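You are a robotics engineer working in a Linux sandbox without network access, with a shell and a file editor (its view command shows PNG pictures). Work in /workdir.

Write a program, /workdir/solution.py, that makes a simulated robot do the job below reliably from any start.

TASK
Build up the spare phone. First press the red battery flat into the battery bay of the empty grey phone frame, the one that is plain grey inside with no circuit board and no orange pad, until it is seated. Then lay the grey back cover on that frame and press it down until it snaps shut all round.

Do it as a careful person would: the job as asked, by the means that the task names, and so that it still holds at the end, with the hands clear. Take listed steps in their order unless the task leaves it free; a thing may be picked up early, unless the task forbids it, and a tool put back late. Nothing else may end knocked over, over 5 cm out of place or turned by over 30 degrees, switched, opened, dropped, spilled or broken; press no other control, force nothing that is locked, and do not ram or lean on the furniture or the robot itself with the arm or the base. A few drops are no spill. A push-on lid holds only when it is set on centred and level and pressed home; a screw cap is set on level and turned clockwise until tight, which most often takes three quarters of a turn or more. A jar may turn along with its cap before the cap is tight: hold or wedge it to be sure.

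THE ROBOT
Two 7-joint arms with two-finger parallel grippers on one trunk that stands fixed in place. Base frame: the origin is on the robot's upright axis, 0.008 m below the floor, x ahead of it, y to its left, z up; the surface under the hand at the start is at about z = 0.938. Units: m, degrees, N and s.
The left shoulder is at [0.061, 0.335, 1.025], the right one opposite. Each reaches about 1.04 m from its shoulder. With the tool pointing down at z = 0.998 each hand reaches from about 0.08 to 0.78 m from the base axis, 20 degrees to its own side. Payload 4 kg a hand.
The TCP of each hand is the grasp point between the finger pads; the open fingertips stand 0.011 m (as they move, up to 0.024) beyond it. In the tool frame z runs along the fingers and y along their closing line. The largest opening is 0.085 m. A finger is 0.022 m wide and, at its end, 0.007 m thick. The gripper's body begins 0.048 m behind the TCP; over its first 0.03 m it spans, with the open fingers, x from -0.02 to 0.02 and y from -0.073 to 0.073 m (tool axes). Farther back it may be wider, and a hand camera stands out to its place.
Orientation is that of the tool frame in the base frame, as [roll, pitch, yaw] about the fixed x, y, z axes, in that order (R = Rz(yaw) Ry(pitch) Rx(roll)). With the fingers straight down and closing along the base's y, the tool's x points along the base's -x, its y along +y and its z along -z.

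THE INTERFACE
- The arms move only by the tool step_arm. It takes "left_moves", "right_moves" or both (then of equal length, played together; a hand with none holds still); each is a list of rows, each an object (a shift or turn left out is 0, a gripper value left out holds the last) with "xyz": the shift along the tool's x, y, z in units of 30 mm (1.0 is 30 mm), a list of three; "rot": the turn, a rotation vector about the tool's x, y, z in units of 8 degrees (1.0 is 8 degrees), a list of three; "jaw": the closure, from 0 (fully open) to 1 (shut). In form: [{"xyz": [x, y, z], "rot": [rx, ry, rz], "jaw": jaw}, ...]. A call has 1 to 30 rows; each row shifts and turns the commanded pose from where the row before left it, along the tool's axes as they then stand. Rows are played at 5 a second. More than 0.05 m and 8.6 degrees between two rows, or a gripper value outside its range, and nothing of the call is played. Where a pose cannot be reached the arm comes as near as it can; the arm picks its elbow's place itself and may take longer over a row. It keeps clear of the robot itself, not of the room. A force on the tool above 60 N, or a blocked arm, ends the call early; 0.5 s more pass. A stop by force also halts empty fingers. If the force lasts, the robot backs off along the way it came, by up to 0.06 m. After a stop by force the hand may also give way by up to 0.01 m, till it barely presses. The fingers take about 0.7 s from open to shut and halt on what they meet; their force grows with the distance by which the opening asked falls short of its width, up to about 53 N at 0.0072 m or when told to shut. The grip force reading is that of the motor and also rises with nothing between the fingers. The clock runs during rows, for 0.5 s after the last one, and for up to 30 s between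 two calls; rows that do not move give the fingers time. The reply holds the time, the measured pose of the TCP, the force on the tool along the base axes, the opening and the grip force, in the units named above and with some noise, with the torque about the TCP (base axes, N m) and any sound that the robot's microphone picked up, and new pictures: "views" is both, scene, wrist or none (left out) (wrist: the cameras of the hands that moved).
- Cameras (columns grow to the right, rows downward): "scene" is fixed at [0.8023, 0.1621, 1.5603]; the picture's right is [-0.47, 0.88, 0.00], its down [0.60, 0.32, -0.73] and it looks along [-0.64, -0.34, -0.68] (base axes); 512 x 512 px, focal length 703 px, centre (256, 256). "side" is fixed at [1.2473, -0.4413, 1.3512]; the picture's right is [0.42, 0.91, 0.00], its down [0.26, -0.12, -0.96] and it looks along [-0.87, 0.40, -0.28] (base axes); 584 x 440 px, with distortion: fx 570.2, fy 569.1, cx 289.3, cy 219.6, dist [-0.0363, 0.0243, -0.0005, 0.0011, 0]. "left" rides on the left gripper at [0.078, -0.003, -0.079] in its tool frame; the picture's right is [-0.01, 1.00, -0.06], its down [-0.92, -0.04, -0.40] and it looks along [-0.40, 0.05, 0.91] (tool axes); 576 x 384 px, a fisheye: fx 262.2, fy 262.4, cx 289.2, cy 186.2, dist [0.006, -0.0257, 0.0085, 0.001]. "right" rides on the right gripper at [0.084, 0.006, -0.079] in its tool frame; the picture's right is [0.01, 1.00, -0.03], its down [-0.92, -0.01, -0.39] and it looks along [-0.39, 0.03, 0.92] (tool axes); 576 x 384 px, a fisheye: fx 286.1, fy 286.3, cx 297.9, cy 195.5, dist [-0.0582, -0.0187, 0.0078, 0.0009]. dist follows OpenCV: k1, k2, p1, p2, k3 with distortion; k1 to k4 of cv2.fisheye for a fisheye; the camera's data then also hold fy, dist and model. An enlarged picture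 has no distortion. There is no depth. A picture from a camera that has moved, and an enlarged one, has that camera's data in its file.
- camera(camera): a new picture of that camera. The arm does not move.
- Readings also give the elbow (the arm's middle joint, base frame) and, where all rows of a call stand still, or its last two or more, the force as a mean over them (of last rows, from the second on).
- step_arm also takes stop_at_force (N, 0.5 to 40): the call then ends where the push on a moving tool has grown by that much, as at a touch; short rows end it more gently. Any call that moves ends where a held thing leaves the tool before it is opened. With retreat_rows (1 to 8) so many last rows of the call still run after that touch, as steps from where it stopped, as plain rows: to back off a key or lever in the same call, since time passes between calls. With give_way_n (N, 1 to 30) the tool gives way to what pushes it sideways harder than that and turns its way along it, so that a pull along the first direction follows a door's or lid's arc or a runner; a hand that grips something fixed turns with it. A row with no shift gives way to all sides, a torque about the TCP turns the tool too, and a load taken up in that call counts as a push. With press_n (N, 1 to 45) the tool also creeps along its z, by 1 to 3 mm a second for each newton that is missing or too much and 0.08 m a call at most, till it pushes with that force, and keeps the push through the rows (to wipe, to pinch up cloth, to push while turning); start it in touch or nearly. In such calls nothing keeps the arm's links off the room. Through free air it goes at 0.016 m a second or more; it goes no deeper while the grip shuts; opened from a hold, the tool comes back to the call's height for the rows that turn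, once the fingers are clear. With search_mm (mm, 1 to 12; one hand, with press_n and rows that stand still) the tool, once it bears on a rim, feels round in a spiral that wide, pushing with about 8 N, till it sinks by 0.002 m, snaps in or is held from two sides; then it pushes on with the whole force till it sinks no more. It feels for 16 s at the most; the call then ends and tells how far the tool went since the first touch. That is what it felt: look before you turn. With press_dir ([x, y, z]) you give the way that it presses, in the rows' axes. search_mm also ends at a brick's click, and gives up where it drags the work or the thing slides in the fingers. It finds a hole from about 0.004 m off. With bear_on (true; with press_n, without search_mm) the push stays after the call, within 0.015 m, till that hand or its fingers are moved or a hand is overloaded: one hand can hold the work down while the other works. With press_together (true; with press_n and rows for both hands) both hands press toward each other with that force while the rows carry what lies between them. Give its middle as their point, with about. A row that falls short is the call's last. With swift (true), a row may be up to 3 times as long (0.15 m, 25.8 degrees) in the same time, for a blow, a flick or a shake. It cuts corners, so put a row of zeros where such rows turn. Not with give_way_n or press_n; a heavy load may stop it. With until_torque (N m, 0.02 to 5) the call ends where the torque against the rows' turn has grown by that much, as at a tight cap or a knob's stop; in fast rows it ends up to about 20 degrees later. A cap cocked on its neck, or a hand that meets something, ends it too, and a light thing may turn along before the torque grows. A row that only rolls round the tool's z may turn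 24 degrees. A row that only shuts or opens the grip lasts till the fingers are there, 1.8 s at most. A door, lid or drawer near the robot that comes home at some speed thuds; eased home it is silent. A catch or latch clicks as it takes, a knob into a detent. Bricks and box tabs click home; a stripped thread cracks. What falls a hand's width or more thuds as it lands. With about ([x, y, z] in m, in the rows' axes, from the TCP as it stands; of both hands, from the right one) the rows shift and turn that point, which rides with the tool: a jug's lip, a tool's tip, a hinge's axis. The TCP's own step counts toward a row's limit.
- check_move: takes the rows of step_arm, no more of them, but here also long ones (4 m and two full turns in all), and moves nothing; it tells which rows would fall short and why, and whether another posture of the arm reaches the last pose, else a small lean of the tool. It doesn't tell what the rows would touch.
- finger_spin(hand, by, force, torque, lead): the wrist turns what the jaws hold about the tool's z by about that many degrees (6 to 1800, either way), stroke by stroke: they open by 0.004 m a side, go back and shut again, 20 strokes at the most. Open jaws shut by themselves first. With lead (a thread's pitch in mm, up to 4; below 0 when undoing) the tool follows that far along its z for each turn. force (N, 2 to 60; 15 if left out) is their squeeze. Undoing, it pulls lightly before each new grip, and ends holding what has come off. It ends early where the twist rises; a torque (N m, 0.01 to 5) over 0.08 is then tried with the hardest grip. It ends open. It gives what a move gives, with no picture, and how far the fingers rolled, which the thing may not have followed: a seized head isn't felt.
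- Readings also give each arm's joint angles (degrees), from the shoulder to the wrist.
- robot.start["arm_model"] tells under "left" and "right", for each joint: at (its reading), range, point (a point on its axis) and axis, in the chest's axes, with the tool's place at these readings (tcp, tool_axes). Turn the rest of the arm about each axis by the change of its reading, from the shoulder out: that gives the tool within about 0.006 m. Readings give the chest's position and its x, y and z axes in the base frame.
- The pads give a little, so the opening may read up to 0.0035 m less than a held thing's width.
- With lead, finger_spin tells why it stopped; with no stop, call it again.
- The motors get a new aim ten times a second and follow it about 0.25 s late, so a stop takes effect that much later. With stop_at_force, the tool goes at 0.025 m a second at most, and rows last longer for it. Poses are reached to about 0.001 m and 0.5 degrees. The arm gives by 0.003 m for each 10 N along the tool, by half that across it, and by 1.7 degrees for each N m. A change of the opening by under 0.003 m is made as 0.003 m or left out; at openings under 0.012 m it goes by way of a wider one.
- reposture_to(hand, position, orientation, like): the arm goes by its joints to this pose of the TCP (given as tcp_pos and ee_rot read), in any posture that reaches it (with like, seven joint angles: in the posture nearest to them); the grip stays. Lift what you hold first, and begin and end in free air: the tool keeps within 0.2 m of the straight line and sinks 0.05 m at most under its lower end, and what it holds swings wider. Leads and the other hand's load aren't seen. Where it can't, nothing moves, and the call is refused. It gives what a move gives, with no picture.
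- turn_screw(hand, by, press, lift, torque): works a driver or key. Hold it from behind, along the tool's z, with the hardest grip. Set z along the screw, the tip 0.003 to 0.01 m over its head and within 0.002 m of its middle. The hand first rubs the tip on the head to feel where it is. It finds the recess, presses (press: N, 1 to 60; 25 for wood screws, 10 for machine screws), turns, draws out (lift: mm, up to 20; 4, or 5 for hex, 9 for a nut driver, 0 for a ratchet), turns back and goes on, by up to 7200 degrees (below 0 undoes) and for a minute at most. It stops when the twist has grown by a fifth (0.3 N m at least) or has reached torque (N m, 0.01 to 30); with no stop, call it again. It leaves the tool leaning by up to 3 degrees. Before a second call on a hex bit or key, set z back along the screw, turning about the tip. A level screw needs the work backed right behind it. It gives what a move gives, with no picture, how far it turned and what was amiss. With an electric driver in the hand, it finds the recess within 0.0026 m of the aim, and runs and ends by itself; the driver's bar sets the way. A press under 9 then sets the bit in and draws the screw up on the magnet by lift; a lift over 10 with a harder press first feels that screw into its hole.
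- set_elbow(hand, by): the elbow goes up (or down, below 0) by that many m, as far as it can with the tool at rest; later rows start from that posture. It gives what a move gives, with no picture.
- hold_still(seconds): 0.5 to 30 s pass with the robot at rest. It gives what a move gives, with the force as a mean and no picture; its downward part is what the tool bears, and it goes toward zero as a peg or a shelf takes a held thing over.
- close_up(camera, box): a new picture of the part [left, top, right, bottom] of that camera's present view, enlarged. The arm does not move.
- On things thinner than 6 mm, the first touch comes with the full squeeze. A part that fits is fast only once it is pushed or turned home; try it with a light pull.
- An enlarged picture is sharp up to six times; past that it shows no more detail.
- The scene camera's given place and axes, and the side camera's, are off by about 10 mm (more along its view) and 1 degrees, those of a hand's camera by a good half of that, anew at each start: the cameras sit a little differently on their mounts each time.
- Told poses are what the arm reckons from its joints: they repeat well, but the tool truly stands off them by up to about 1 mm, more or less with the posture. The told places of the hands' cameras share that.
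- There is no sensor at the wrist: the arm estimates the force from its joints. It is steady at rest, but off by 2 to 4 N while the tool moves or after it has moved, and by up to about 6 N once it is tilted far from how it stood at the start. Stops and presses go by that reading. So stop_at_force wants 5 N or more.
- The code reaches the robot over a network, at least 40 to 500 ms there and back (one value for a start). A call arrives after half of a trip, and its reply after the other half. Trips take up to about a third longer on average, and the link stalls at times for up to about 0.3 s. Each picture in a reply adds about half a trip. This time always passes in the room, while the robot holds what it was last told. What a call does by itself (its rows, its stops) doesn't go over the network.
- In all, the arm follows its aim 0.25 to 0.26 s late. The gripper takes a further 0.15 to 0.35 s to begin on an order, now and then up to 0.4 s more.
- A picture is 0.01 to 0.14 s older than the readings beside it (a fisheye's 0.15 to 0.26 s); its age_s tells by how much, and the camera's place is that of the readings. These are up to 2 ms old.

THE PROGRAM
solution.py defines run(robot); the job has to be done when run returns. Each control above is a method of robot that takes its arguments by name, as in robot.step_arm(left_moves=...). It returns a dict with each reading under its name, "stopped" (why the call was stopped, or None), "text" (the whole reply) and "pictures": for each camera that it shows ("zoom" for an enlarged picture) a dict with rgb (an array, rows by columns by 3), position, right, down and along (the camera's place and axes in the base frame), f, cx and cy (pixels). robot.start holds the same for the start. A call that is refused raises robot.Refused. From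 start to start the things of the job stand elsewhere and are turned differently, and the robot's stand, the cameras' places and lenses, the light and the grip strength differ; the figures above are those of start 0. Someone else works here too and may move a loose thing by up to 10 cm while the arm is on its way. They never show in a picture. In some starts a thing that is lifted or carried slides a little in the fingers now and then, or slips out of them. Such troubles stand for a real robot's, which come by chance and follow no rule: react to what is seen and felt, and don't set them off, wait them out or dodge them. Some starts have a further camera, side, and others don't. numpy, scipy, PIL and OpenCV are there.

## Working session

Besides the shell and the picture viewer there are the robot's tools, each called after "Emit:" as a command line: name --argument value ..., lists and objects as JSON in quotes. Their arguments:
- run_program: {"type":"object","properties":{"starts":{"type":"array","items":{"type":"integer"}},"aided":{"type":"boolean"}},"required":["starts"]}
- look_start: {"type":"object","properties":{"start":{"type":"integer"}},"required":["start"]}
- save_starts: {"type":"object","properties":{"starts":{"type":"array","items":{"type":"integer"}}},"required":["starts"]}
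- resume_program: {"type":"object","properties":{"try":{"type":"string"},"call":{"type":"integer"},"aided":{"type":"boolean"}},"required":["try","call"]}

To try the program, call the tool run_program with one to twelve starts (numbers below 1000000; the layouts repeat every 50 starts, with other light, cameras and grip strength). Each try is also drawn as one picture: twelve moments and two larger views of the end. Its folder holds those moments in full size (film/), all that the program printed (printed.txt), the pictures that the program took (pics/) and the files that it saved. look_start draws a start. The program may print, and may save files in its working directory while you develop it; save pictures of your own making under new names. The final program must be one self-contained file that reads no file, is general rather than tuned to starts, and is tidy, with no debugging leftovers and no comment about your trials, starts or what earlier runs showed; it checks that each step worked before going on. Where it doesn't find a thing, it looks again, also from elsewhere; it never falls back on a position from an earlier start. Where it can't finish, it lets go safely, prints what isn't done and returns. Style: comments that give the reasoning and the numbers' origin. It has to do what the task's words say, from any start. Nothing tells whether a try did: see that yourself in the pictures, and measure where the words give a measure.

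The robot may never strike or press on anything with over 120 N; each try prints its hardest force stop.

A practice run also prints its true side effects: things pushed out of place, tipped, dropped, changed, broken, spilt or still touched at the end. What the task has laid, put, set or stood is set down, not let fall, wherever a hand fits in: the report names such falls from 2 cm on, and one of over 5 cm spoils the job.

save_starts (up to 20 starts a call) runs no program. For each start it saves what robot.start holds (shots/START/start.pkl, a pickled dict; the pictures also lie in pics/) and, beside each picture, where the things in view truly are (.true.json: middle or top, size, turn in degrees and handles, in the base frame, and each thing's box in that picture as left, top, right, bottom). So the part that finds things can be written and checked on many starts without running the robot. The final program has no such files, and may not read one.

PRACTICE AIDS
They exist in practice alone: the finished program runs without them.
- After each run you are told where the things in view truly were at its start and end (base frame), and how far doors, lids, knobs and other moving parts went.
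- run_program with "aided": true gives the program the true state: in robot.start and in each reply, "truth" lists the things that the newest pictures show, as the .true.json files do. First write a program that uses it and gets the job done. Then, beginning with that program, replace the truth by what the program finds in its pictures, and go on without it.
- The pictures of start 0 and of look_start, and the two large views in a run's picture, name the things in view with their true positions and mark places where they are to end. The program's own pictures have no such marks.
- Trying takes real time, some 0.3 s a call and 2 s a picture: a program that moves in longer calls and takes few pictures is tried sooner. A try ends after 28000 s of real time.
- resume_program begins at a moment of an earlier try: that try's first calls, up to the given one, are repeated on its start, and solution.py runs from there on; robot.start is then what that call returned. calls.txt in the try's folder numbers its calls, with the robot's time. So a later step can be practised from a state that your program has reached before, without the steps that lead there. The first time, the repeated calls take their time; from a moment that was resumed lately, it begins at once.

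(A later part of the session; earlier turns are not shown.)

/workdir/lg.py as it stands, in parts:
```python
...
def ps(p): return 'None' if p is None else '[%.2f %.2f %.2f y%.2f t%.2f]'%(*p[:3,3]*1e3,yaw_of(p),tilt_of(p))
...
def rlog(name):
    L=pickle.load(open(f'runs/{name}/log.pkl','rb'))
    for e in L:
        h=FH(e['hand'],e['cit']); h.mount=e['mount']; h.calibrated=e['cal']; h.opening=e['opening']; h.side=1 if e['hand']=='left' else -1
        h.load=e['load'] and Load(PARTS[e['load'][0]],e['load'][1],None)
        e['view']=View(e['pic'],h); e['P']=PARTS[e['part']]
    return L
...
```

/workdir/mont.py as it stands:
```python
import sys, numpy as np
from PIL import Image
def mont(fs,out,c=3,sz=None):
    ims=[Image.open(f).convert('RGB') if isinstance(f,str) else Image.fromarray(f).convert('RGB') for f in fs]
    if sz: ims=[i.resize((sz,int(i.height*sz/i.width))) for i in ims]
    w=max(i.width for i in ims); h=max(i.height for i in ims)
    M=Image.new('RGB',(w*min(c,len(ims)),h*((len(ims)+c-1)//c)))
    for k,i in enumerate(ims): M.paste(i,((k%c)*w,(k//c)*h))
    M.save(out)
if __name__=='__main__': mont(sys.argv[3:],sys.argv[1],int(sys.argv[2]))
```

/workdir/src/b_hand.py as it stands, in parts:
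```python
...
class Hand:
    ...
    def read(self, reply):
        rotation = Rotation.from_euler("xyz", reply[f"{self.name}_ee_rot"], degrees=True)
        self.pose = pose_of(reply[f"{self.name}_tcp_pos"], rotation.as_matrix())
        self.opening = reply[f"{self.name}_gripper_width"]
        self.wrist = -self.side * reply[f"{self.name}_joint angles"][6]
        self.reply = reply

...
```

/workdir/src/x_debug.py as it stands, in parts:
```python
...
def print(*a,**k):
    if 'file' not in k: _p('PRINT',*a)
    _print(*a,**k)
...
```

```bash
cd /workdir && cat src/b_hand.py
```

```text
class Trouble(Exception):
    """A step did not come out as planned; the job looks again and takes it up from there."""


class Displaced(Trouble):
    """The part is not in the fingers but lies somewhere close to the hand."""


class Slipped(Displaced):
    """The part has slipped out of the fingers, which is bad luck and no sign of a wrong plan."""


WIDE_OPEN = 85.2 * MM
ROW_SHIFT, ROW_TURN, MOST_ROWS = 30 * MM, 8.0, 30
SETTLE = [{}, {}]
TOUCH_FORCE = 7.0
STIFFNESS = 1.6 / MM
REACH = 0.675
TABLE = 0.938

Load = namedtuple("Load", "part in_tool origin")


def down(x, y, z, yaw):
    """The tool's pose with the fingers straight down and the camera on the side towards yaw."""
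    return lying(x, y, z, yaw) @ np.diag([1.0, -1.0, -1.0, 1.0])


def over(place, facing, height, opening):
    """The tool's pose with the fingertips so high above a place, closing across its width."""
    return shift(z=height) @ place @ down(0, 0, tip_reach(opening), facing)


class Hand:
    def __init__(self, robot, name):
        self.robot, self.name = robot, name
        self.side = 1 if name == "left" else -1
        self.shoulder = np.array([0.061, 0.335 * self.side])
        self.read(robot.start)
        self.lens = robot.start["pictures"].get(name) or robot.camera(camera=name)["pictures"][name]
        self.camera_in_tool = inverse(self.pose) @ camera_pose(self.lens)
        self.mount, self.table, self.calibrated = np.eye(4), TABLE, False
        self.load, self.snapped = None, False

    def read(self, reply):
        rotation = Rotation.from_euler("xyz", reply[f"{self.name}_ee_rot"], degrees=True)
        self.pose = pose_of(reply[f"{self.name}_tcp_pos"], rotation.as_matrix())
        self.opening = reply[f"{self.name}_gripper_width"]
        self.wrist = -self.side * reply[f"{self.name}_joint angles"][6]
        self.reply = reply

    def play(self, rows, **options):
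        """Plays the rows; tells why they were cut short, or None."""
        for first in range(0, len(rows), MOST_ROWS):
            moves = {f"{self.name}_moves": rows[first:first + MOST_ROWS]}
            self.read(self.robot.step_arm(**moves, **options))
            self.snapped |= any(line.startswith("heard") and ("snap" in line or "click" in line)
                                for line in self.reply["text"].splitlines())
            if self.load and ("left the tool" in str(self.reply["stopped"]) or not self.grips(self.load.part)):
                raise Slipped(f"the {self.load.part.name} slipped out of the fingers")
            if self.reply["stopped"]:
                break
        return self.reply["stopped"]

    def bearing(self, pose):
        x, y = pose[:2, 3] - self.shoulder
        return float(np.degrees(np.arctan2(y, x)))

    def winding(self, pose):
        return wrap(yaw_of(pose) - self.bearing(pose))

    def stretch(self, pose):
        return float(np.linalg.norm(pose[:2, 3] - self.shoulder))

    def within_reach(self, pose, reach=REACH - 0.02):
        excess = max(1 - reach / self.stretch(pose), 0.0)
        return shift(*excess * (self.shoulder - pose[:2, 3])) @ pose

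    def way_to(self, target, step=ROW_SHIFT):
        start = self.pose
        swing = wrap(yaw_of(target) - yaw_of(start))
        winding = self.wrist + wrap(self.winding(start) - self.wrist)
        winding += swing - self.bearing(target) + self.bearing(start)
        if abs(winding) > (195 if abs(swing) < 15 else 180):
            swing -= 360 * np.sign(winding)
        travel = target[:3, 3] - start[:3, 3]
        lean = Rotation.from_matrix((turn(swing) @ start)[:3, :3].T @ target[:3, :3]).as_rotvec()
        degrees = abs(swing) + np.degrees(np.linalg.norm(lean))
        count = int(max(np.linalg.norm(travel) / step, degrees / ROW_TURN)) + 1
        return [pose_of(start[:3, 3] + share * travel,
                        (turn(share * swing) @ start @ twist([0, 0, 0, *(share * lean)]))[:3, :3])
                for share in np.linspace(0, 1, count + 1)]

    def rows_to(self, target, step=ROW_SHIFT):
        way, rows = self.way_to(target, step), []
        for before, after in zip(way, way[1:]):
            change = inverse(before) @ after
            spin = np.degrees(Rotation.from_matrix(change[:3, :3]).as_rotvec())
            rows.append({"xyz": (change[:3, 3] / ROW_SHIFT).tolist(), "rot": (spin / ROW_TURN).tolist()})
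        return rows

    def move(self, target, opening=None, step=ROW_SHIFT):
        for _ in range(2):
            rows = self.rows_to(target, step)
            if opening is not None:
                rows[0]["jaw"] = 1 - opening / WIDE_OPEN
            stopped = self.play(rows + SETTLE)
            miss = np.linalg.norm(target[:3, 3] - self.pose[:3, 3])
            if stopped or miss < 1.5 * MM:
                break
        if stopped or miss > 5 * MM:
            raise Trouble(f"the {self.name} hand did not get there ({stopped or 'out of reach'})")

    def rise(self, height):
        self.move(shift(z=height) @ self.pose, step=10 * MM)

    def set_opening(self, opening):
        self.play([{"jaw": 1 - opening / WIDE_OPEN}] * 3 + SETTLE)

    def grips(self, part):
        return abs(self.opening - part.width) < 1.8 * MM

    @property
    def tip_height(self):
        return self.pose[2, 3] - tip_reach(self.opening) - self.table

    def level(self, place, height=0.0):
        """The place laid level, so high above the table."""
        return lying(*place[:2, 3], self.table + height, yaw_of(place))

    def touch(self, depth):
        """Goes straight down until it meets something, and tells the fingertips' height there."""
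        rows = self.rows_to(shift(z=-depth - 6 * MM) @ self.pose, 1.3 * MM)
        stopped = self.play(rows, stop_at_force=TOUCH_FORCE)
        if "force" not in str(stopped):
            raise Trouble(f"the {self.name} hand met nothing on its way down ({stopped})")
        return self.tip_height

    def push(self, force, rows=({},) * 10):
        """Pushes straight down from a touch while the rows last, and takes the push off again."""
        self.play(list(rows), press_n=force)
        sag = max(self.reply[f"{self.name}_ft_force"][2], 0.0) / STIFFNESS
        self.play(self.rows_to(shift(z=sag + 4 * MM) @ self.pose, 10 * MM))

    def stand_by(self, x, y):
        """Goes to a high pose with the camera on the robot's side, and with the elbow straight up."""
        if self.tip_height < 30 * MM:
            self.rise(40 * MM)
        bearing = self.bearing(shift(x, y * self.side))
        target = down(x, y * self.side, TABLE + 0.265, bearing - 150 * self.side)
        joints = self.reply[f"{self.name}_joint angles"]
        if joints[1] < 0 or abs(joints[2]) > 40:
            if self.tip_height < 0.14:
                self.move(shift(z=0.15 - self.tip_height) @ self.within_reach(self.pose, 0.55))
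            try:
                self.read(self.robot.reposture_to(
                    hand=self.name, position=target[:3, 3].tolist(), orientation=[180, 0, yaw_of(target)],
                    like=[-self.side * bearing, 20, 0, 52, 0, 108, 150]))
            except self.robot.Refused as refusal:
                print(f"The {self.name} arm keeps its posture: {refusal}")
        self.move(target, WIDE_OPEN)

    def look(self):
        return View(self.robot.camera(camera=self.name)["pictures"][self.name], self)

    def zoom(self, part, pose, margin):
        """An enlarged picture of where the part should lie, or None if that is out of view."""
        points = grid(pose, part.width / 2 + margin, part.length / 2 + margin, 2 * MM).reshape(-1, 3)
        seen = apply(inverse(self.pose @ self.camera_in_tool @ self.mount), points)
        slopes = np.clip(seen[:, :2] / np.maximum(seen[:, 2:], MM), -1.5, 1.5)
        far_x, far_y = np.abs(slopes).max(axis=0)
        low, high = (np.clip(np.diag(to_pixels(self.lens, np.array([[x, far_y, 1], [far_x, y, 1]]))),
                             0, self.lens["rgb"].shape[1::-1]) for x, y in (slopes.min(axis=0), slopes.max(axis=0)))
        if min(high - low) < 16:
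            return None
        reply = self.robot.close_up(camera=self.name, box=[int(v) for v in (*low, *high)])
        return View(reply["pictures"]["zoom"], self)
```

```bash
cd /workdir && cat src/c_job.py
```

```text
Seat = namedtuple("Seat", "along wall landing loose home")
SEATS = {BATTERY: Seat(-20 * MM, 3.4 * MM, (1.5 * MM, 6.6 * MM), 7.8 * MM, 6.3 * MM),
         COVER: Seat(0.0, 4.8 * MM, (0.7 * MM, 2.6 * MM), 9.7 * MM, 7.8 * MM)}
BAY = Part("bay", 65 * MM, 86 * MM, 0, 0, ())
FINGERTIPS = Part("fingertips", 22 * MM, 22 * MM, 0, 0, ())
PLAY, SQUEEZE = 7 * MM, 3.3 * MM
LEAST_HOLD, LEAST_ROOM = 1.5 * MM, 11.5 * MM
GRASP_OFFSETS = np.arange(-30, 31, 3) * MM
LOW, HIGH = 14 * MM, 27 * MM
VANTAGES = [(0.45, 0.15), (0.55, 0.15), (0.37, 0.15), (0.48, 0.30)]
CALIBRATION_STANDS = [(-125, 20, 55, 105), (-40, 35, -55, 75), (40, 20, -55, 95), (125, 35, 55, 75),
                      (80, 40, 0, 110), (-80, 40, 0, 110)]
PARKED = (0.45, 0.47)
NEARBY = 0.13
MOST_FAILURES, MOST_SLIPS = 16, 40

DOUBT_UNCALIBRATED = (10, 10, 10, 2, 2, 5)
DOUBT_FRAME = (10, 10, 1.5, 0.3, 0.3, 5)
DOUBT_LOOSE = (10, 10, 4, 2, 4, 5)
DOUBT_HELD = (1, 3, 1, 2, 0.4, 1)


def corner_gap(part, pose, other):
    """How far, seen from above, the part's corners lie apart in two poses, at the most."""
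    corners = [[x * part.width / 2, y * part.length / 2, 0] for x in (-1, 1) for y in (-1, 1)]
    return float(np.abs(apply(inverse(other) @ pose, corners) - corners)[:, :2].max())


def finger_room(part, pose, obstacles):
    """The gap between the part and the nearest obstacle beside it, for each of the grasp offsets."""
    x, y, z = apply(inverse(pose), obstacles).T
    gap = np.where(z > SEATS[part].wall - LEAST_HOLD, np.abs(x) - part.width / 2, np.inf)
    return np.array([gap[(gap > 0) & (np.abs(y - offset) < 13 * MM)].min(initial=22 * MM)
                     for offset in GRASP_OFFSETS])


class Job:
    def __init__(self, robot):
        self.robot = robot
        self.hands = [Hand(robot, "left"), Hand(robot, "right")]
        self.hand, self.facing = self.hands[0], 90
        self.to_do = [BATTERY, COVER]
        self.places, self.map, self.jammed = {}, None, False

    def seat(self, part):
        return self.places[FRAME] @ shift(y=SEATS[part].along)

    def on_frame(self, part):
        if part not in self.places or FRAME not in self.places:
            return False
        footprint = grid(self.places[part], part.width / 2, part.length / 2, 1 * MM)
        return covers(FRAME, self.places[FRAME], footprint, -2 * MM).any()

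    def sight(self, hand, part, guess):
        doubt = DOUBT_UNCALIBRATED
        if hand.calibrated:
            guess, doubt = hand.level(guess), DOUBT_FRAME if part is FRAME else DOUBT_LOOSE
        return recognise(hand.zoom(part, guess, 18 * MM), part, guess, doubt)

    def search(self, view, part, around, radius):
        """Goes through the part-sized outlines in a wide picture and looks closely at each."""
        hand = view.hand
        around, tried = lying(*around[:2, 3], hand.table, 0), []
        for guess in rough_places(view, part, around, radius, np.arange(0, 180, 3), 2.5 * MM,
                                  6 * MM if hand.calibrated else 20 * MM, count=6):
            if len(tried) == 6 or any(distance(guess, other) < 20 * MM for other in tried):
                continue
            tried.append(guess)
            if min(other.stretch(guess) for other in self.hands) > REACH + 0.03:
                continue
            if part is not BATTERY and foreign_share(view, part, guess) > 0.3:
                continue
            fit = self.sight(hand, part, guess)
            familiar = part in self.places and distance(guess, self.places[part]) < 60 * MM
            if fit and (part is not COVER or familiar or hole_detail(fit.view, fit.pose) < 0.12):
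                return fit
        return None

    def survey(self):
        wanted, found = [FRAME, *self.to_do], {}
        for vantage in VANTAGES:
            for hand in sorted(self.hands, key=lambda hand: hand.pose[1, 3] * hand.side):
                hand.stand_by(*vantage)
            views = [hand.look() for hand in self.hands]
            for part in wanted:
                for view in views[::-1] if part is COVER else views:
                    if part not in found:
                        fit = self.search(view, part, shift(x=0.12) @ view.camera, 0.27)
                        if fit:
                            found[part] = self.places[part] = fit.pose
            if vantage == VANTAGES[0]:
                overview = views
            if all(part in found for part in self.to_do) and (FRAME in found or self.on_frame(wanted[1])):
                break
        self.map = TableMap(overview, self.places,
                            np.median([place[2, 3] for place in found.values()] or TABLE))
        for part in wanted[:2]:
            if part not in self.places:
                raise Trouble(f"the {part.name} is nowhere to be seen")

    def look_for(self, part):
        """Looks for the part from where the hand stands: where it last lay, or else near that."""
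        fit = (self.sight(self.hand, part, self.places[part])
               or self.search(self.hand.look(), part, self.places[part], NEARBY))
        if fit:
            self.places[part] = fit.pose
        return fit

    def find(self, part):
        fit = self.look_for(part)
        if not fit:
            raise Trouble(f"the {part.name} is no longer where it was")
        return fit

    def inspect(self, part):
        """Measures the part from right above, following it if it has been moved."""
        hand = self.hand
        for _ in range(3):
            place = self.places[part]
            above = over(hand.level(place), self.facing, 40 * MM, WIDE_OPEN) @ shift(x=-22 * MM)
            hand.move(hand.within_reach(above), WIDE_OPEN)
            fit = self.find(part)
            if corner_gap(part, fit.pose, place) < 15 * MM:
                return fit
        raise Trouble(f"the {part.name} keeps moving")

    def free_place(self, part, near, margin, hands):
        """The nearest place in the hands' reach where the part would lie on bare table."""
        shifts = grid(np.eye(4), 0.24, 0.24, 8 * MM).reshape(-1, 3)
        for offset in sorted(shifts, key=np.linalg.norm):
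            place = shift(*offset) @ self.hand.level(near)
            if (all(hand.stretch(place) < REACH - 0.03 for hand in hands)
                    and self.map.bare_share(part, place, margin) == 1):
                return place
        raise Trouble(f"there is no free place for the {part.name}")

    def feel_table(self, near):
        """How much higher than thought the table is, by a touch on a bare spot."""
        hand = self.hand
        spot = self.free_place(FINGERTIPS, near, 22 * MM, [hand])
        yaw = hand.bearing(spot) + hand.winding(hand.pose)
        hand.move(over(lying(*spot[:3, 3], yaw), 0, 45 * MM, 0.0), 0.0)
        hand.rise(-23 * MM)
        height = hand.touch(45 * MM)
        hand.rise(45 * MM)
        return height

    def calibrate(self, part):
        hand, fits = self.hand, {}
        for stand in CALIBRATION_STANDS + CALIBRATION_STANDS[::-1]:
            if len(fits) == 4 or stand in fits:
                continue
            winding, back, aside, height = stand
            place = self.places[part]
            above = down(*place[:2, 3], place[2, 3] + height * MM, hand.bearing(place) + winding * hand.side)
            hand.move(hand.within_reach(above @ shift(-back * MM, aside * MM)), WIDE_OPEN)
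            fit = self.look_for(part)
            if fit and distance(fit.pose, place) < 25 * MM:
                fits[stand] = fit
            elif fit:
                fits.clear()
        if len(fits) < 3:
            raise Trouble(f"the {part.name} was not seen from enough sides to check the camera")
        place = self.places[part]
        hand.table = place[2, 3]
        hand.table += min(self.feel_table(place @ shift(x=aside)) for aside in (-0.1, 0.1))
        mount, place, worst = solve_mount(list(fits.values()), hand.table)
        if worst > 0.5 * MM:
            raise Trouble(f"the views of the {part.name} do not agree")
        hand.mount, hand.calibrated, self.places[part] = mount, True, place

    def choose(self, *places):
        """The hand, and the way round, that serves these places with most ease; None if none can."""
        options = []
        bound = self.hand.calibrated and self.on_frame(self.to_do[0])
        for hand in [self.hand] if bound else self.hands:
            stretch = max(hand.stretch(place) for place in places)
            for facing in (90, -90):
                winding = max(abs(hand.winding(place @ turn(facing))) for place in places)
                cost = (max(stretch, 0.55) + max(stretch - 0.63, 0) + 0.004 * max(winding - 150, 0)
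                        + 0.0001 * winding - 0.08 * hand.calibrated)
                if stretch < REACH or len(places) == 1:
                    options.append((cost, hand, facing))
        return min(options, key=lambda option: option[0])[1:] if options else None

    def call_up(self, choice, target):
        """Gets the other hand out of the way, and this one's camera calibrated on the target."""
        self.hand, self.facing = choice
        for other in self.hands:
            if other is not self.hand and other.pose[1, 3] * other.side < PARKED[1] - 0.02:
                other.stand_by(*PARKED)
        if not self.hand.calibrated:
            self.calibrate(target)

    def obstacles(self, part, fit):
        """Points on the tops of what lies round a fit: the other parts, and what its picture shows."""
        area = (self.hand.level(fit.pose), part.width / 2 + 22 * MM, 45 * MM, 1 * MM)
        things = grid(*area)[clutter(fit.view, *area)[0]] + [0, 0, FRAME.height]
        things, tops = things[~covers(part, fit.pose, things, 9 * MM)], []
        for other in {FRAME, *self.to_do} & self.places.keys() - {part}:
            place = self.hand.level(self.places[other], other.height)
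            things = things[~covers(other, place, things, 9 * MM)]
            top = grid(place, other.width / 2, other.length / 2, 1 * MM).reshape(-1, 3)
            tops.append(top[~covers(BAY, self.seat(part), top, 0.0)] if part is BATTERY else top)
        return np.vstack([things, *tops])

    def straddle(self, part, grasp):
        """Lowers the open fingers round the part, and tells how high on it they met the ground."""
        hand, opening = self.hand, part.width + PLAY
        hand.move(over(grasp, self.facing, 26 * MM, opening), opening)
        hand.move(over(grasp, self.facing, 20 * MM, opening))
        return hand.touch(26 * MM) + hand.table - grasp[2, 3]

    def pick(self, part, frame_fit=None):
        hand = self.hand
        fit = self.inspect(part)
        propped = self.on_frame(part) or fit.pose[2, 3] > hand.table + 2 * MM
        place = fit.pose if propped else hand.level(fit.pose)
        obstacles = self.obstacles(part, fit)
        room = finger_room(part, place, obstacles)
        cost = np.abs(GRASP_OFFSETS) / 8 + np.maximum(15 * MM - room, 0) + (room < LEAST_ROOM)
        if frame_fit and part is COVER:
            cost += np.maximum(14 * MM - finger_room(part, frame_fit.pose, self.obstacles(part, frame_fit)), 0)
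        grasp = place @ shift(y=GRASP_OFFSETS[cost.argmin()])
        ground = self.straddle(part, grasp)
        if ground < SEATS[part].wall - LEAST_HOLD:
            if propped:
                ground = max(ground, 0.0)
            hold = over(grasp, self.facing, ground + 0.5 * MM, part.width)
            hand.rise(hold[2, 3] - hand.pose[2, 3])
            hand.set_opening(part.width - SQUEEZE)
            if hand.grips(part):
                hand.load = Load(part, inverse(hold) @ shift(z=0.0 if propped else ground) @ place, place)
                hand.snapped = False
                return hand.rise(LOW - 4 * MM * propped)
            hand.rise(2 * MM)
            hand.set_opening(part.width + PLAY)
        if part is BATTERY and corner_gap(part, place, self.seat(part)) < 16 * MM:
            self.sweep_into_bay()
        else:
            self.shove(part, place, np.vstack([obstacles, self.map.things + [0, 0, 20 * MM]]))
        hand.rise(25 * MM)
        raise Displaced(f"the {part.name} had to be pushed to a better place")

    def sweep_into_bay(self):
        """Slides a battery that lies half in its bay the rest of the way, with the inside of a finger."""
        hand, place, bay = self.hand, self.hand.level(self.places[BATTERY]), self.hand.level(self.seat(BATTERY))
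        aside, along = (inverse(bay) @ place)[:2, 3]
        self.straddle(BATTERY, place)
        hand.rise(FRAME.height + 0.8 * MM - hand.tip_height)
        hand.move(over(bay @ shift(-np.sign(aside) * (PLAY / 2 + MM), along), self.facing, FRAME.height + 0.8 * MM,
                       hand.opening), step=3 * MM)

    def shove(self, part, place, obstacles):
        """Pushes the part by one edge, the shortest free way to where the fingers can get round it."""
        hand = self.hand
        for stroke, way in product(np.arange(15, 125, 10) * MM, [(0, 1), (0, -1), (1, 0), (-1, 0)]):
            behind = hand.level(place) @ shift(*-np.multiply(way, np.add([part.width, part.length], 30 * MM) / 2))
            travel = hand.level(place)[:3, :2] @ way
            moves = [shift(*travel * length) for length in np.arange(0, stroke + MM, 5 * MM)]
            high = obstacles[apply(inverse(place), obstacles)[:, 2] > 2 * MM]
            if (not any(covers(FINGERTIPS, move @ behind, obstacles, 1 * MM).any()
                        or covers(part, move @ place, high, -3 * MM).any() for move in moves)
                    and max(hand.stretch(behind), hand.stretch(moves[-1] @ place)) < REACH
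                    and self.map.bare_share(part, moves[-1] @ place, 0.0) > self.map.bare_share(part, place, 0.0) - 0.3
                    and finger_room(part, moves[-1] @ place, obstacles)[3:-3].max() > LEAST_ROOM + 3 * MM):
                self.feel(behind)
                hand.rise(1 * MM)
                self.places[part] = moves[-1] @ place
                return hand.move(shift(*travel * (stroke + 6 * MM)) @ hand.pose, step=5 * MM)
        raise Trouble(f"the {part.name} is hemmed in")

    def carry(self, place):
        """Takes the load to just above a place."""
        hand = self.hand
        part, in_tool, _ = hand.load
        to_tool = inverse(in_tool)
        way = [pose @ in_tool for pose in hand.way_to(hand.level(place, LOW) @ to_tool)]
        height = HIGH if self.map.things_under(part, way, 8 * MM) else LOW
        if way[0][2, 3] < hand.table + height - 3 * MM:
            hand.move(hand.level(way[0], height) @ to_tool)
        hand.move(hand.level(place, height) @ to_tool)

    def check_load(self):
        """Measures how the load sits in the fingers, as it may have slid."""
        hand = self.hand
        part, in_tool, _ = hand.load
        view = hand.zoom(part, hand.pose @ in_tool, 12 * MM)
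        fit = recognise(view, part, view.tool @ in_tool, DOUBT_HELD)
        if not fit:
            hand.play(SETTLE)
            raise Trouble(f"the {part.name} does not sit properly in the fingers")
        hand.load = hand.load._replace(in_tool=inverse(view.tool) @ fit.pose)

    def lower(self, place, tolerance):
        """Lowers the load on to a place, and tells how high above the table it came to rest."""
        hand = self.hand
        part, in_tool, _ = hand.load
        for height in np.linspace(11, 7.5, 6) * MM:
            error = inverse(hand.level(place)) @ hand.pose @ in_tool
            kept = 0.4 * (np.linalg.norm(error[:2, 3]) < 1 * MM)
            aim = hand.level(place, height) @ lying(*kept * error[:2, 3], 0, kept * yaw_of(error))
            hand.move(aim @ inverse(in_tool))
            if corner_gap(part, hand.pose @ in_tool, hand.level(place)) < tolerance:
                break
        hand.touch(height)
        return (hand.pose @ in_tool)[2, 3] - hand.table

    def release(self):
        hand = self.hand
        part, in_tool, _ = hand.load
        self.places[part], hand.load = hand.pose @ in_tool, None
        hand.set_opening(part.width + PLAY)
        hand.rise(30 * MM)

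    def set_down(self, place):
        self.carry(place)
        self.lower(place, 3 * MM)
        self.release()

    def look_past_load(self):
        """Holds the load over bare table beside the frame, and measures both from there."""
        hand, frame = self.hand, self.places[FRAME]
        part, in_tool, _ = hand.load
        aside = part.width / 2 + FRAME.width / 2 + 28 * MM
        places = [frame @ shift(x, y * MM) for x in (-aside, aside) for y in range(-90, 91, 15)]
        beside = max((place for place in places if 0 < (in_tool @ inverse(place) @ frame)[0, 3] < 60 * MM),
                     key=lambda place: self.map.bare_share(part, place, 10 * MM)
                     - max(hand.stretch(place) - REACH + 0.02, 0) * 20
                     - distance(place, hand.pose) / 3 - distance(place, frame) * 3)
        self.carry(hand.within_reach(beside))
        self.check_load()
        self.find(FRAME)

    def lay(self, part):
        hand = self.hand
        lowest, highest = SEATS[part].landing
        for spread in (0, 0.6 * MM, 1.2 * MM):
            self.look_past_load()
            self.carry(self.seat(part))
            for x, y in [(0, 0), (0, 1), (0, -1), (1, 0), (-1, 0)][:5 if spread else 2]:
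                height = self.lower(self.seat(part) @ shift(x * spread, y * spread),
                                    0.35 * MM if part is COVER else 0.8 * MM)
                if (height > lowest and min(height, hand.tip_height) < highest) or hand.snapped:
                    return self.release()
                if height <= lowest:
                    break
                hand.rise(10 * MM - height)
            hand.rise(5 * MM)
        raise Trouble(f"the {part.name} does not go down into place")

    def hover(self, place):
        """Brings the shut fingers to just above a place."""
        hand = self.hand
        clear = 22 * MM if hand.opening > 5 * MM else 13 * MM
        if hand.tip_height < clear - 2 * MM:
            hand.rise(clear - hand.tip_height)
        if hand.opening > 5 * MM:
            hand.move(over(hand.level(place), self.facing, clear, 0.0))
            hand.set_opening(0.0)
        hand.move(over(hand.level(place), self.facing, 15 * MM, 0.0))

    def feel(self, place):
        """The height of whatever lies at a place, by a light touch of the shut fingers."""
        self.hover(place)
        return self.hand.touch(15 * MM)

    def rests_in_seat(self, part):
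        place = self.inspect(part).pose
        frame = self.sight(self.hand, FRAME, self.places[FRAME])
        if frame:
            self.places[FRAME] = frame.pose
        slope = np.abs(place[2, :2]) * [part.width * (part is BATTERY), part.length]
        if corner_gap(part, place, self.seat(part)) > 3.5 * MM or slope.max() > 2 * MM + (part is COVER) * MM:
            return False
        if 4.4 * MM < self.feel(place) < SEATS[part].loose:
            return True
        self.hand.rise(25 * MM)
        return False

    def press(self, part):
        hand, home = self.hand, SEATS[part].home
        for along in (0, -0.28, 0.28):
            spot = self.places[part] @ shift(y=along * part.length)
            height = self.feel(spot) if along else np.inf
            for force in (20, 36, 45):
                if height > home or not hand.snapped:
                    hand.push(force)
                    height = self.feel(spot)
            if not 4.4 * MM < height < home + 0.4 * MM * hand.snapped:
                self.jammed = True
                raise Trouble(f"the {part.name} does not snap home")
        hand.rise(25 * MM)
        if part is COVER and not hand.snapped:
            hand.move(shift(z=0.12) @ hand.within_reach(hand.pose, 0.55), WIDE_OPEN)
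            if self.look_for(FRAME):
                raise Trouble("the cover lies beside the frame")

    def install(self, part):
        if not self.choose(self.places[part], self.seat(part)):
            self.call_up(self.choose(self.places[part]), part)
            self.pick(part)
            self.set_down(self.free_place(part, self.places[part], 16 * MM, self.hands))
        self.call_up(self.choose(self.places[part], self.seat(part)) or self.choose(self.seat(part)), FRAME)
        stacked = self.on_frame(part)
        if self.jammed or not (stacked and self.rests_in_seat(part)):
            self.jammed = False
            self.pick(part, None if stacked else self.inspect(FRAME))
            self.lay(part)
            if not self.rests_in_seat(part):
                raise Trouble(f"the {part.name} lies askew on the frame")
        self.press(part)

    def let_go(self):
        hand = self.hand
        if hand.load and hand.grips(hand.load.part):
            self.set_down(self.free_place(hand.load.part, hand.load.origin, 16 * MM, [hand]))
        elif hand.load:
            self.release()

    def complete(self, part):
        trouble, failures, slips = None, 0, 0
        while failures < MOST_FAILURES and slips < MOST_SLIPS:
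            try:
                self.let_go()
                if isinstance(trouble, Displaced):
                    self.inspect(part)
                elif trouble or part not in self.places:
                    self.survey()
                self.install(part)
                return True
            except (Trouble, self.robot.Refused) as error:
                print(f"Looking again: {error}.")
                trouble = error
                if isinstance(error, Slipped):
                    slips += 1
                    continue
                failures += 1
                if failures % 4 == 0 and not self.on_frame(part):
                    self.hand.calibrated = False
        return False

    def withdraw(self):
        """Sets down whatever is still held and takes both hands clear."""
        for step in (self.let_go, *(partial(hand.stand_by, *PARKED) for hand in self.hands)):
            try:
                step()
            except (Trouble, self.robot.Refused) as error:
                print(f"While taking the hands clear: {error}.")


def run(robot):
    job = Job(robot)
    while job.to_do and job.complete(job.to_do[0]):
        print(f"The {job.to_do.pop(0).name} is pressed home.")
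    for part in job.to_do:
        print(f"Not done: the {part.name} is not pressed home.")
    job.withdraw()
```

```bash
cd /workdir && cat src/x_debug.py src/e_drop.py tr.sh lg.py lg2.py t22.py t18.py; ls runs shots
```

```text
# ---- debug tail ----
import time as _time, pickle as _pickle
np.set_printoptions(precision=2,suppress=True,linewidth=200)
_out=open('dbg.txt','w'); _T=[0]; _LOG=[]
def _p(*a): print('%6.1f'%_T[0],*a,file=_out,flush=True)
def tilt_of(pose): return float(np.degrees(np.arccos(min(abs(pose[2, 2]), 1.0))))
def _ps(p): return '[%.2f %.2f %.2f y%.2f t%.2f]'%(*p[:3,3]*1e3,yaw_of(p),tilt_of(p))
def _fmt(a):
    if isinstance(a,(Hand,Part)): return a.name
    if isinstance(a,Fit): return 'Fit(%.2f %s)'%(a.support,_ps(a.pose))
    if isinstance(a,View): return 'view'
    if isinstance(a,np.ndarray): return _ps(a) if a.shape==(4,4) else str(np.round(a*1e3).astype(int))
    if isinstance(a,(float,np.floating)): return '%.2f'%(a*1e3)
    if isinstance(a,(list,tuple)): return '('+' '.join(map(_fmt,a))+')'
    return '' if isinstance(a,Job) or callable(a) else str(a)
def _wrap(cls,name,pre=False):
    f=getattr(cls,name) if cls else globals()[name]
    def g(*a,**k):
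        if pre: _p('>',name,*map(_fmt,a))
        r=f(*a,**k)
        if not pre: _p(name,*map(_fmt,a),'->',_fmt(r))
        return r
    setattr(cls,name,g) if cls else globals().__setitem__(name,g)
for _n in 'sight lower feel free_place rests_in_seat'.split(): _wrap(Job,_n)
for _n in 'survey call_up pick lay carry release press sweep_into_bay look_past_load'.split(): _wrap(Job,_n,True)
_wrap(None,'hole_detail')
_sh=Job.shove
def _shove(s,part,place,o):
    _p('> shove',part.name,_ps(place),'rel',_ps(inverse(s.places[FRAME])@place)); _sh(s,part,place,o); _p('   shoved to',_ps(inverse(place)@s.hand.pose))
Job.shove=_shove
_fr=finger_room
def finger_room(*a):
    r=_fr(*a)
    if r.min()<0.021 and __import__('sys')._getframe(1).f_code.co_name=='pick': _p('room',_fmt(r))
    return r
_AIM=[None]
_lo=Job.lower
def _lower(s,place,tol):
    _AIM[0]=s.hand.level(place)
    try: return _lo(s,place,tol)
    finally: _AIM[0]=None
Job.lower=_lower
def _err(h):
    d=inverse(_AIM[0])@h.pose@h.load.in_tool; return '%.2f %.2f %.2f yaw %.2f'%(*d[:3,3]*1e3,yaw_of(d))
_mv=Hand.move
def _move(h,*a,**k):
    _mv(h,*a,**k)
    if _AIM[0] is not None: _p('      aim err',_err(h))
Hand.move=_move
_to=Hand.touch
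def _touch(h,d):
    r=_to(h,d)
    if _AIM[0] is not None: _p('      landed',_err(h))
    elif h.opening>0.005 or d>0.03: _p('touch %.2f'%(r*1e3))
    return r
Hand.touch=_touch
MOST_FAILURES=8
_sm=solve_mount
def solve_mount(f,t):
    r=_sm(f,t); _p('mount',r[0][:3,3]*1e3,np.degrees(Rotation.from_matrix(r[0][:3,:3]).as_rotvec()),_fmt(r[1:])); return r
_cl=Job.check_load
def _check_load(s):
    h=s.hand; b=h.load.in_tool; r=_cl(s); d=inverse(b)@h.load.in_tool
    _p('check_load change',d[:3,3]*1e3,np.degrees(Rotation.from_matrix(d[:3,:3]).as_rotvec())); return r
Job.check_load=_check_load
_rec=recognise
def recognise(view,part,guess,*d):
    r=_rec(view,part,guess,*d)
    if view is not None:
        h=view.hand
        _LOG.append(dict(pic=view.lens,hand=h.name,opening=view.opening,cit=h.camera_in_tool,mount=h.mount,cal=h.calibrated,load=view.load and (view.load.part.name,view.load.in_tool),part=part.name,guess=guess,doubts=d,pose=r and r.pose,t=_T[0]))
        if not r: _p('   not recognised: log',len(_LOG)-1)
    return r
class _Robot:
    def __init__(s,r): s.r=r; s.start=r.start; s.Refused=r.Refused; s.n=0
    def __getattr__(s,name):
        def f(**k):
            r=getattr(s.r,name)(**k); s.n+=1; _T[0]=r.get('t',_T[0])
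            if name not in('camera','close_up'):
                ex=[l for l in r['text'].split('\n') if not l.startswith(('left_','right_','chest','t:','left joints','right joints')) and 'as much as was asked' not in l]
                h=k.get('hand') or ('left' if 'left_moves' in k else 'right')
                if ex or 'press_n' in k or name!='step_arm': _p('   #%d'%s.n,name,k.get('press_n',''),r.get(h+'_tcp_pos'),r.get(h+'_ft_force'),r.get(h+'_gripper_width'),r.get(h+'_joint angles'),ex)
            return r
        return f
_print=print
def print(*a,**k):
    if 'file' not in k: _p('PRINT',*a)
    _print(*a,**k)
_run=run
def run(robot):
    t=_time.process_time()
    try: _run(_Robot(robot))
    finally:
        _p('cpu',_time.process_time()-t); _pickle.dump(_LOG,open('log.pkl','wb'))

_lay0=Job.lay
_rng=np.random.default_rng(__import__('os').getpid()+int(__import__('time').time()))
def _some(n,far): return [(_rng.uniform(-far,far),_rng.normal(0,12),_rng.normal(0,5)) for _ in range(n)]
_sg=lambda: _rng.choice([-1,1])
_DROPS={BATTERY:[(_sg()*_rng.uniform(68,75),_rng.normal(10,12),_rng.normal(0,3))]+_some(3,65)+[(_sg()*_rng.uniform(3,12),_rng.normal(0,3),_rng.normal(0,2))],
        COVER:[(_sg()*_rng.uniform(76,83),_rng.normal(0,12),_rng.normal(0,2))]+_some(3,70)+[(_rng.normal(0,6),_rng.normal(0,8),_rng.normal(0,2)) for _ in range(2)]}
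def _lay(self,part):
    hand=self.hand
    if _DROPS[part]:
        x,y,a=_DROPS[part].pop(0)
        _p('DROP %s %.1f %.1f %.1f'%(part.name,x,y,a))
        spot=self.seat(part)@lying(x*MM,y*MM,0,a)
        if abs(x)>40 and (self.map.bare_share(part,self.seat(part)@shift(np.sign(x)*.08),0)<0.6 or hand.stretch(spot)>0.66): spot=self.seat(part)@lying(-x*MM,y*MM,0,a)
        self.carry(spot)
        hand.set_opening(part.width+PLAY)
    return _lay0(self,part)
Job.lay=_lay
# usage: tr.sh run from to
grep -v -E "aim err|> (carry|call_up|release|lay|look_past)|not recognised" runs/$1/dbg.txt | grep -v -E "^ *[0-9.]+ +#.*\[\]$" | awk -v a=${2:-0} -v b=${3:-99999} '$1>=a && $1<=b' | sed -E 's/sight +(left|right) ([a-z]+) \[[^]]*\]/see \1 \2/' | cut -c1-170
exec(open('dat.py').read())
from collections import namedtuple
Load=namedtuple('Load','part in_tool origin')
PARTS={p.name:p for p in (FRAME,COVER,BATTERY)}
def tilt_of(pose): return float(np.degrees(np.arccos(min(abs(pose[2, 2]), 1.0))))
def ps(p): return 'None' if p is None else '[%.2f %.2f %.2f y%.2f t%.2f]'%(*p[:3,3]*1e3,yaw_of(p),tilt_of(p))
def six(d): return np.concatenate([d[:3,3]*1e3,np.degrees(Rotation.from_matrix(d[:3,:3]).as_rotvec())])
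def rlog(name):
    L=pickle.load(open(f'runs/{name}/log.pkl','rb'))
    for e in L:
        h=FH(e['hand'],e['cit']); h.mount=e['mount']; h.calibrated=e['cal']; h.opening=e['opening']; h.side=1 if e['hand']=='left' else -1
        h.load=e['load'] and Load(PARTS[e['load'][0]],e['load'][1],None)
        e['view']=View(e['pic'],h); e['P']=PARTS[e['part']]
    return L
def show(e):
    f=recognise(e['view'],e['P'],e['guess'],*e['doubts'])
    if f is None:
        f=fit_part(e['view'],e['P'],e['guess'],*e['doubts'],2.5*MM)
        print('  unrecognised; plain fit',f.support,ps(f.pose),[top_end_sign(e['view'],e['P'],f.pose@turn(a)) for a in (0,180)],foreign_share(e['view'],e['P'],f.pose))
    return draw(e['view'],[(e['P'],f)])
if __name__=='__main__':
    L=rlog(sys.argv[1])
    if len(sys.argv)==2:
        for i,e in enumerate(L): print(i,'%.1f'%e['t'],e['hand'],e['part'],e['doubts'],ps(e['guess']),ps(e['pose']))
    else:
        mont([show(L[int(i)]) for i in sys.argv[2:]],'/tmp/m.png')
exec(open('lg.py').read().split("if __name__")[0])
ims=[]
for a in sys.argv[1:]:
    if '_' in a: L=rlog(a)
    else: print(a,end=' '); ims.append(show(L[int(a)]))
mont(ims,'/tmp/m.png')
exec(open('lg.py').read().split("if __name")[0])
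from multiprocessing import Pool
def one(n):
    L=rlog(n); out=[n]; last=None
    for i,e in enumerate(L):
        if e['part']!='cover' or e['load'] or not e['cal']: continue
        if last==e['t'] and e['pose'] is None: continue
        last=e['t']
        if e['pose'] is None and e['view'].camera[2,3]>1.2: continue
        f=recognise(e['view'],COVER,e['guess'],(10,10,4,2,4,5))
        out.append('%3d %.1f %s %-45s -> %s'%(i,e['t'],'hi' if e['view'].camera[2,3]>1.2 else '  ',ps(e['pose']),f and '%.2f %s'%(f.support,ps(f.pose))))
    return out
if __name__=='__main__':
    for o in Pool(2).map(one,sys.argv[1:]): print('\n'.join(o))
exec(open('lg.py').read().split("if __name__")[0])
from multiprocessing import Pool
def one(n):
    log,T,H=load(n); out=[]
    for e in log:
        if e['tag']=='cand':
            w,t=who(T,e['guess'])
            for part in (FRAME,COVER):
                f=recognise(e['view'],part,e['guess'],(10,10,10,2,2,5))
                if f or w==part.name.upper():
                    out.append('%d %s %-6s as %s '%(n,e['hand'][0],w,part.name)+('None' if not f else '%.2f yawerr %.1f sign %.1f/%.1f foreign %.3f hole %.2f'%(f.support,wrap(yaw_of(f.pose)-t['yaw']) if t else 0,top_end_sign(f.view,part,f.pose),top_end_sign(f.view,part,f.pose@turn(180)),foreign_share(f.view,f.pose),hole_brightness(f.view,f.pose))))
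    return out
if __name__=='__main__':
    L=sum(Pool(4).map(one,STARTS),[])
    for l in sorted(L,key=lambda l:(l.split()[4],l.split()[2])): print(l)
runs:
002_start0
003_start0
004_start0
005_start0
006_start0
007_start0
008_start0
009_start1
009_start9
010_start10
010_start12
010_start14
010_start16
010_start17
010_start2
010_start3
010_start4
010_start6
010_start8
011_start0
012_start0
012_start1
012_start2
012_start4
013_start2
013_start4
014_start0
014_start1
015_start0
016_start0
017_start0
017_start1
018_start12
018_start2
018_start3
018_start4
019_start0
019_start12
019_start4
020_start0
020_start9
021_start5
021_start6
022_start14
022_start7
022_start8
023_start10
023_start11
023_start13
023_start17
023_start9

shots:
0
1
10
11
12
13
14
15
16
17
18
19
2
3
4
5
6
7
8
9
```

```bash
cd /workdir && cat dat.py; grep -n -E "mount|call_up" runs/023_start13/dbg.txt | head -20; head -5 runs/023_start13/calls.txt; ls runs/023_start13 runs/023_start13/pics | head -30
```

```text
import glob, pickle, sys, time
exec(open('src/a_vision.py').read())
from mont import mont
np.set_printoptions(precision=2,suppress=True,linewidth=170)
class FH:
    load=None
    def __init__(s,name,cit): s.name=name; s.camera_in_tool=cit; s.mount=np.eye(4); s.opening=0.0852; s.calibrated=False
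def load(n):
    log,T=pickle.load(open(glob.glob(f'runs/0[01][90]_start{n}/log.pkl')[0],'rb'))
    H={}
    for e in log:
        h=H.setdefault(e['hand'],FH(e['hand'],e['cit'])); e['view']=View(e['pic'],h)
    return log,T,H
STARTS=[1,2,3,4,6,8,9,10,12,14,16,17]
NAMES={'spare phone frame':'FRAME','grey back cover':'COVER','red phone battery':'BAT','customer phone':'cust','black phone under repair':'repair','phone middle frame':'middle'}
def who(T,p):
    d={k:np.hypot(*(p[:2,3]-t['centre'][:2])) for k,t in T.items() if k in NAMES}
    k=min(d,key=d.get); return (NAMES[k],T[k]) if d[k]<0.03 else ('-',None)
def draw(view,fits):
    im=np.ascontiguousarray(view.lens['rgb']).copy()
    for part,f in fits:
        pose=f.pose if hasattr(f,'pose') else f
        P=apply(pose,outline(part)[0]+[0,0,0.8*part.height]); sh=view.shows(P)
        if hasattr(f,'edges') and len(f.edges.points):
            good=np.abs(misses(f.edges,inverse(view.camera)@pose))*f.edges.weights<0.3e-3
            for uv,g in zip(to_pixels(view.lens,f.edges.rays),good): cv2.circle(im,tuple(int(round(a)) for a in uv),1,(0,255,0) if g else (255,0,255),-1)
            P=P[~sh]; sh=sh[~sh]
        for uv,s in zip(to_pixels(view.lens,apply(inverse(view.camera),P)),sh): cv2.circle(im,tuple(int(round(a)) for a in uv),0 if s else 1,(255,0,0) if s else (0,128,255),-1)
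    return im
7:   8.4 > call_up  (left -90) frame
20:  60.2 mount [ 0.74  1.65 -2.86] [-0.12 -0.03 -0.57] ([438.74 -55.56 922.00 y20.49 t0.00] 0.13)
35:  87.4 > call_up  (left -90) frame
50: 116.3 > call_up  (left -90) frame
63: 143.0 > call_up  (left -90) frame
77: 168.0 > call_up  (left -90) frame
88: 191.7 > call_up  (left -90) frame
101: 216.8 > call_up  (left -90) frame
118: 242.6 > call_up  (left -90) frame
129: 273.1 > call_up  (right 90) frame
152: 325.4 mount [-0.54 -1.19  3.6 ] [ 0.01 -0.54  0.43] ([436.88 -57.76 921.90 y20.20 t0.00] 0.49)
178: 391.8 > call_up  (right -90) frame
188: 422.1 > call_up  (right -90) frame
199: 468.4 > call_up  (left -90) frame
217: 501.1 > call_up  (left -90) frame
229: 542.9 > call_up  (right 90) frame
241: 572.3 > call_up  (left -90) frame
254: 606.0 > call_up  (left -90) frame
283: 627.9 > call_up  (left -90) frame
312: 662.6 > call_up  (left -90) frame
1 1.8 s step_arm
2 7.1 s reposture_to
3 8.4 s step_arm
4 8.6 s camera
5 8.9 s camera
runs/023_start13:
calls.txt
dbg.txt
film
film.png
log.pkl
pics
printed.txt
solution.py

runs/023_start13/pics:
000_left.json
000_left.png
000_right.json
000_right.png
000_scene.json
000_scene.png
000_side.json
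000_side.png
005_left.json
005_left.png
006_right.json
006_right.png
007_zoom.json
007_zoom.png
008_zoom.json
008_zoom.png
009_zoom.json
009_zoom.png
014_zoom.json
```

```bash
cd /workdir && sed -n 129,153p runs/023_start13/dbg.txt | cut -c1-220; awk '$2>272 && $2<312' runs/023_start13/calls.txt; python3 - <<'E'
exec(open('lg.py').read().split("if __name")[0])
L=rlog('023_start13')
for i,e in enumerate(L):
    if 273<e['t']<310: print(i,e['t'],ps(e['view'].tool),e['pic'].get('age_s'),ps(e['pose']))
E
```

```text
 273.1 > call_up  (right 90) frame
 284.3 sight  right frame [437.19 -56.64 921.65 y21.09 t0.26] -> Fit(1.00 [437.37 -56.21 925.34 y20.81 t0.63])
 288.0 sight  right frame [437.37 -56.21 925.34 y20.81 t0.63] -> Fit(1.00 [438.82 -57.01 925.78 y20.90 t0.62])
 291.6    not recognised: log 47
 291.6 sight  right frame [438.82 -57.01 925.78 y20.90 t0.62] -> None
 291.6    not recognised: log 48
 291.6 sight  right frame [441.32 -54.51 931.63 y21.00 t0.00] -> None
 291.6    not recognised: log 49
 291.6 sight  right frame [453.82 -187.01 938.00 y177.00 t0.00] -> None
 291.6    not recognised: log 50
 291.6 sight  right frame [456.32 -94.51 931.63 y21.00 t0.00] -> None
 291.6    not recognised: log 51
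 291.6 sight  right frame [461.32 -4.51 925.26 y111.00 t0.00] -> None
 291.6    not recognised: log 52
 291.6 sight  right frame [386.32 -32.01 925.26 y111.00 t0.00] -> None
 291.6    not recognised: log 53
 291.6 sight  right frame [498.82 -167.01 944.37 y90.00 t0.00] -> None
 299.4 sight  right frame [438.82 -57.01 925.78 y20.90 t0.62] -> Fit(1.00 [435.36 -57.59 925.05 y20.93 t0.56])
 302.5 sight  right frame [435.36 -57.59 925.05 y20.93 t0.56] -> Fit(1.00 [437.12 -58.95 925.26 y20.87 t0.52])
 302.5 free_place  fingertips [343.68 -94.58 926.02 y20.87 t0.52] 22.00 (right) -> [367.68 -94.58 925.26 y20.87 t0.00]
 311.6 touch -3.36
 313.8 free_place  fingertips [530.55 -23.32 924.50 y20.87 t0.52] 22.00 (right) -> [522.55 -23.32 925.26 y20.87 t0.00]
 323.3 touch -3.26
 325.4 mount [-0.54 -1.19  3.6 ] [ 0.01 -0.54  0.43] ([436.88 -57.76 921.90 y20.20 t0.00] 0.49)
 330.7 sight  right frame [436.88 -57.76 921.90 y20.20 t0.00] -> Fit(1.00 [436.66 -57.68 921.76 y20.21 t0.44])
173 273.1 s step_arm
174 273.3 s close_up
175 278.6 s step_arm
176 279.9 s step_arm
177 284.3 s step_arm
178 284.5 s close_up
179 288.0 s step_arm
180 288.2 s close_up
181 291.6 s step_arm
182 291.9 s close_up
183 292.2 s camera
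184 292.9 s close_up
185 293.3 s close_up
186 293.9 s close_up
187 294.5 s close_up
188 295.1 s close_up
189 295.7 s close_up
190 299.4 s step_arm
191 299.6 s close_up
192 302.5 s step_arm
193 302.7 s close_up
194 304.6 s step_arm
195 306.3 s step_arm
196 311.6 s step_arm
44 273.1 [520.48 -79.37 972.64 y-69.21 t0.48] 0.19 [529.76 -101.50 921.74 y21.49 t0.27]
45 284.3 [473.69 -10.11 1027.05 y161.51 t0.17] 0.178 [437.37 -56.21 925.34 y20.81 t0.63]
46 288.0 [376.35 -77.77 1001.04 y76.74 t0.41] 0.186 [438.82 -57.01 925.78 y20.90 t0.62]
47 291.6 [422.98 -0.81 1019.84 y-3.43 t0.28] 0.2 None
48 291.6 [423.09 -0.91 1020.03 y-3.42 t0.27] 0.204 None
49 291.6 [423.09 -0.92 1019.93 y-3.42 t0.27] 0.187 None
50 291.6 [423.09 -0.92 1019.94 y-3.42 t0.27] 0.197 None
51 291.6 [423.08 -0.92 1019.94 y-3.42 t0.27] 0.191 None
52 291.6 [423.09 -0.92 1019.93 y-3.42 t0.27] 0.191 None
53 291.6 [423.09 -0.92 1019.93 y-3.42 t0.27] 0.181 None
54 299.4 [381.98 -23.39 1000.79 y-89.12 t0.37] 0.195 [435.36 -57.59 925.05 y20.93 t0.56]
55 302.5 [405.39 -29.96 1034.93 y-43.24 t0.34] 0.196 [437.12 -58.95 925.26 y20.87 t0.52]
```

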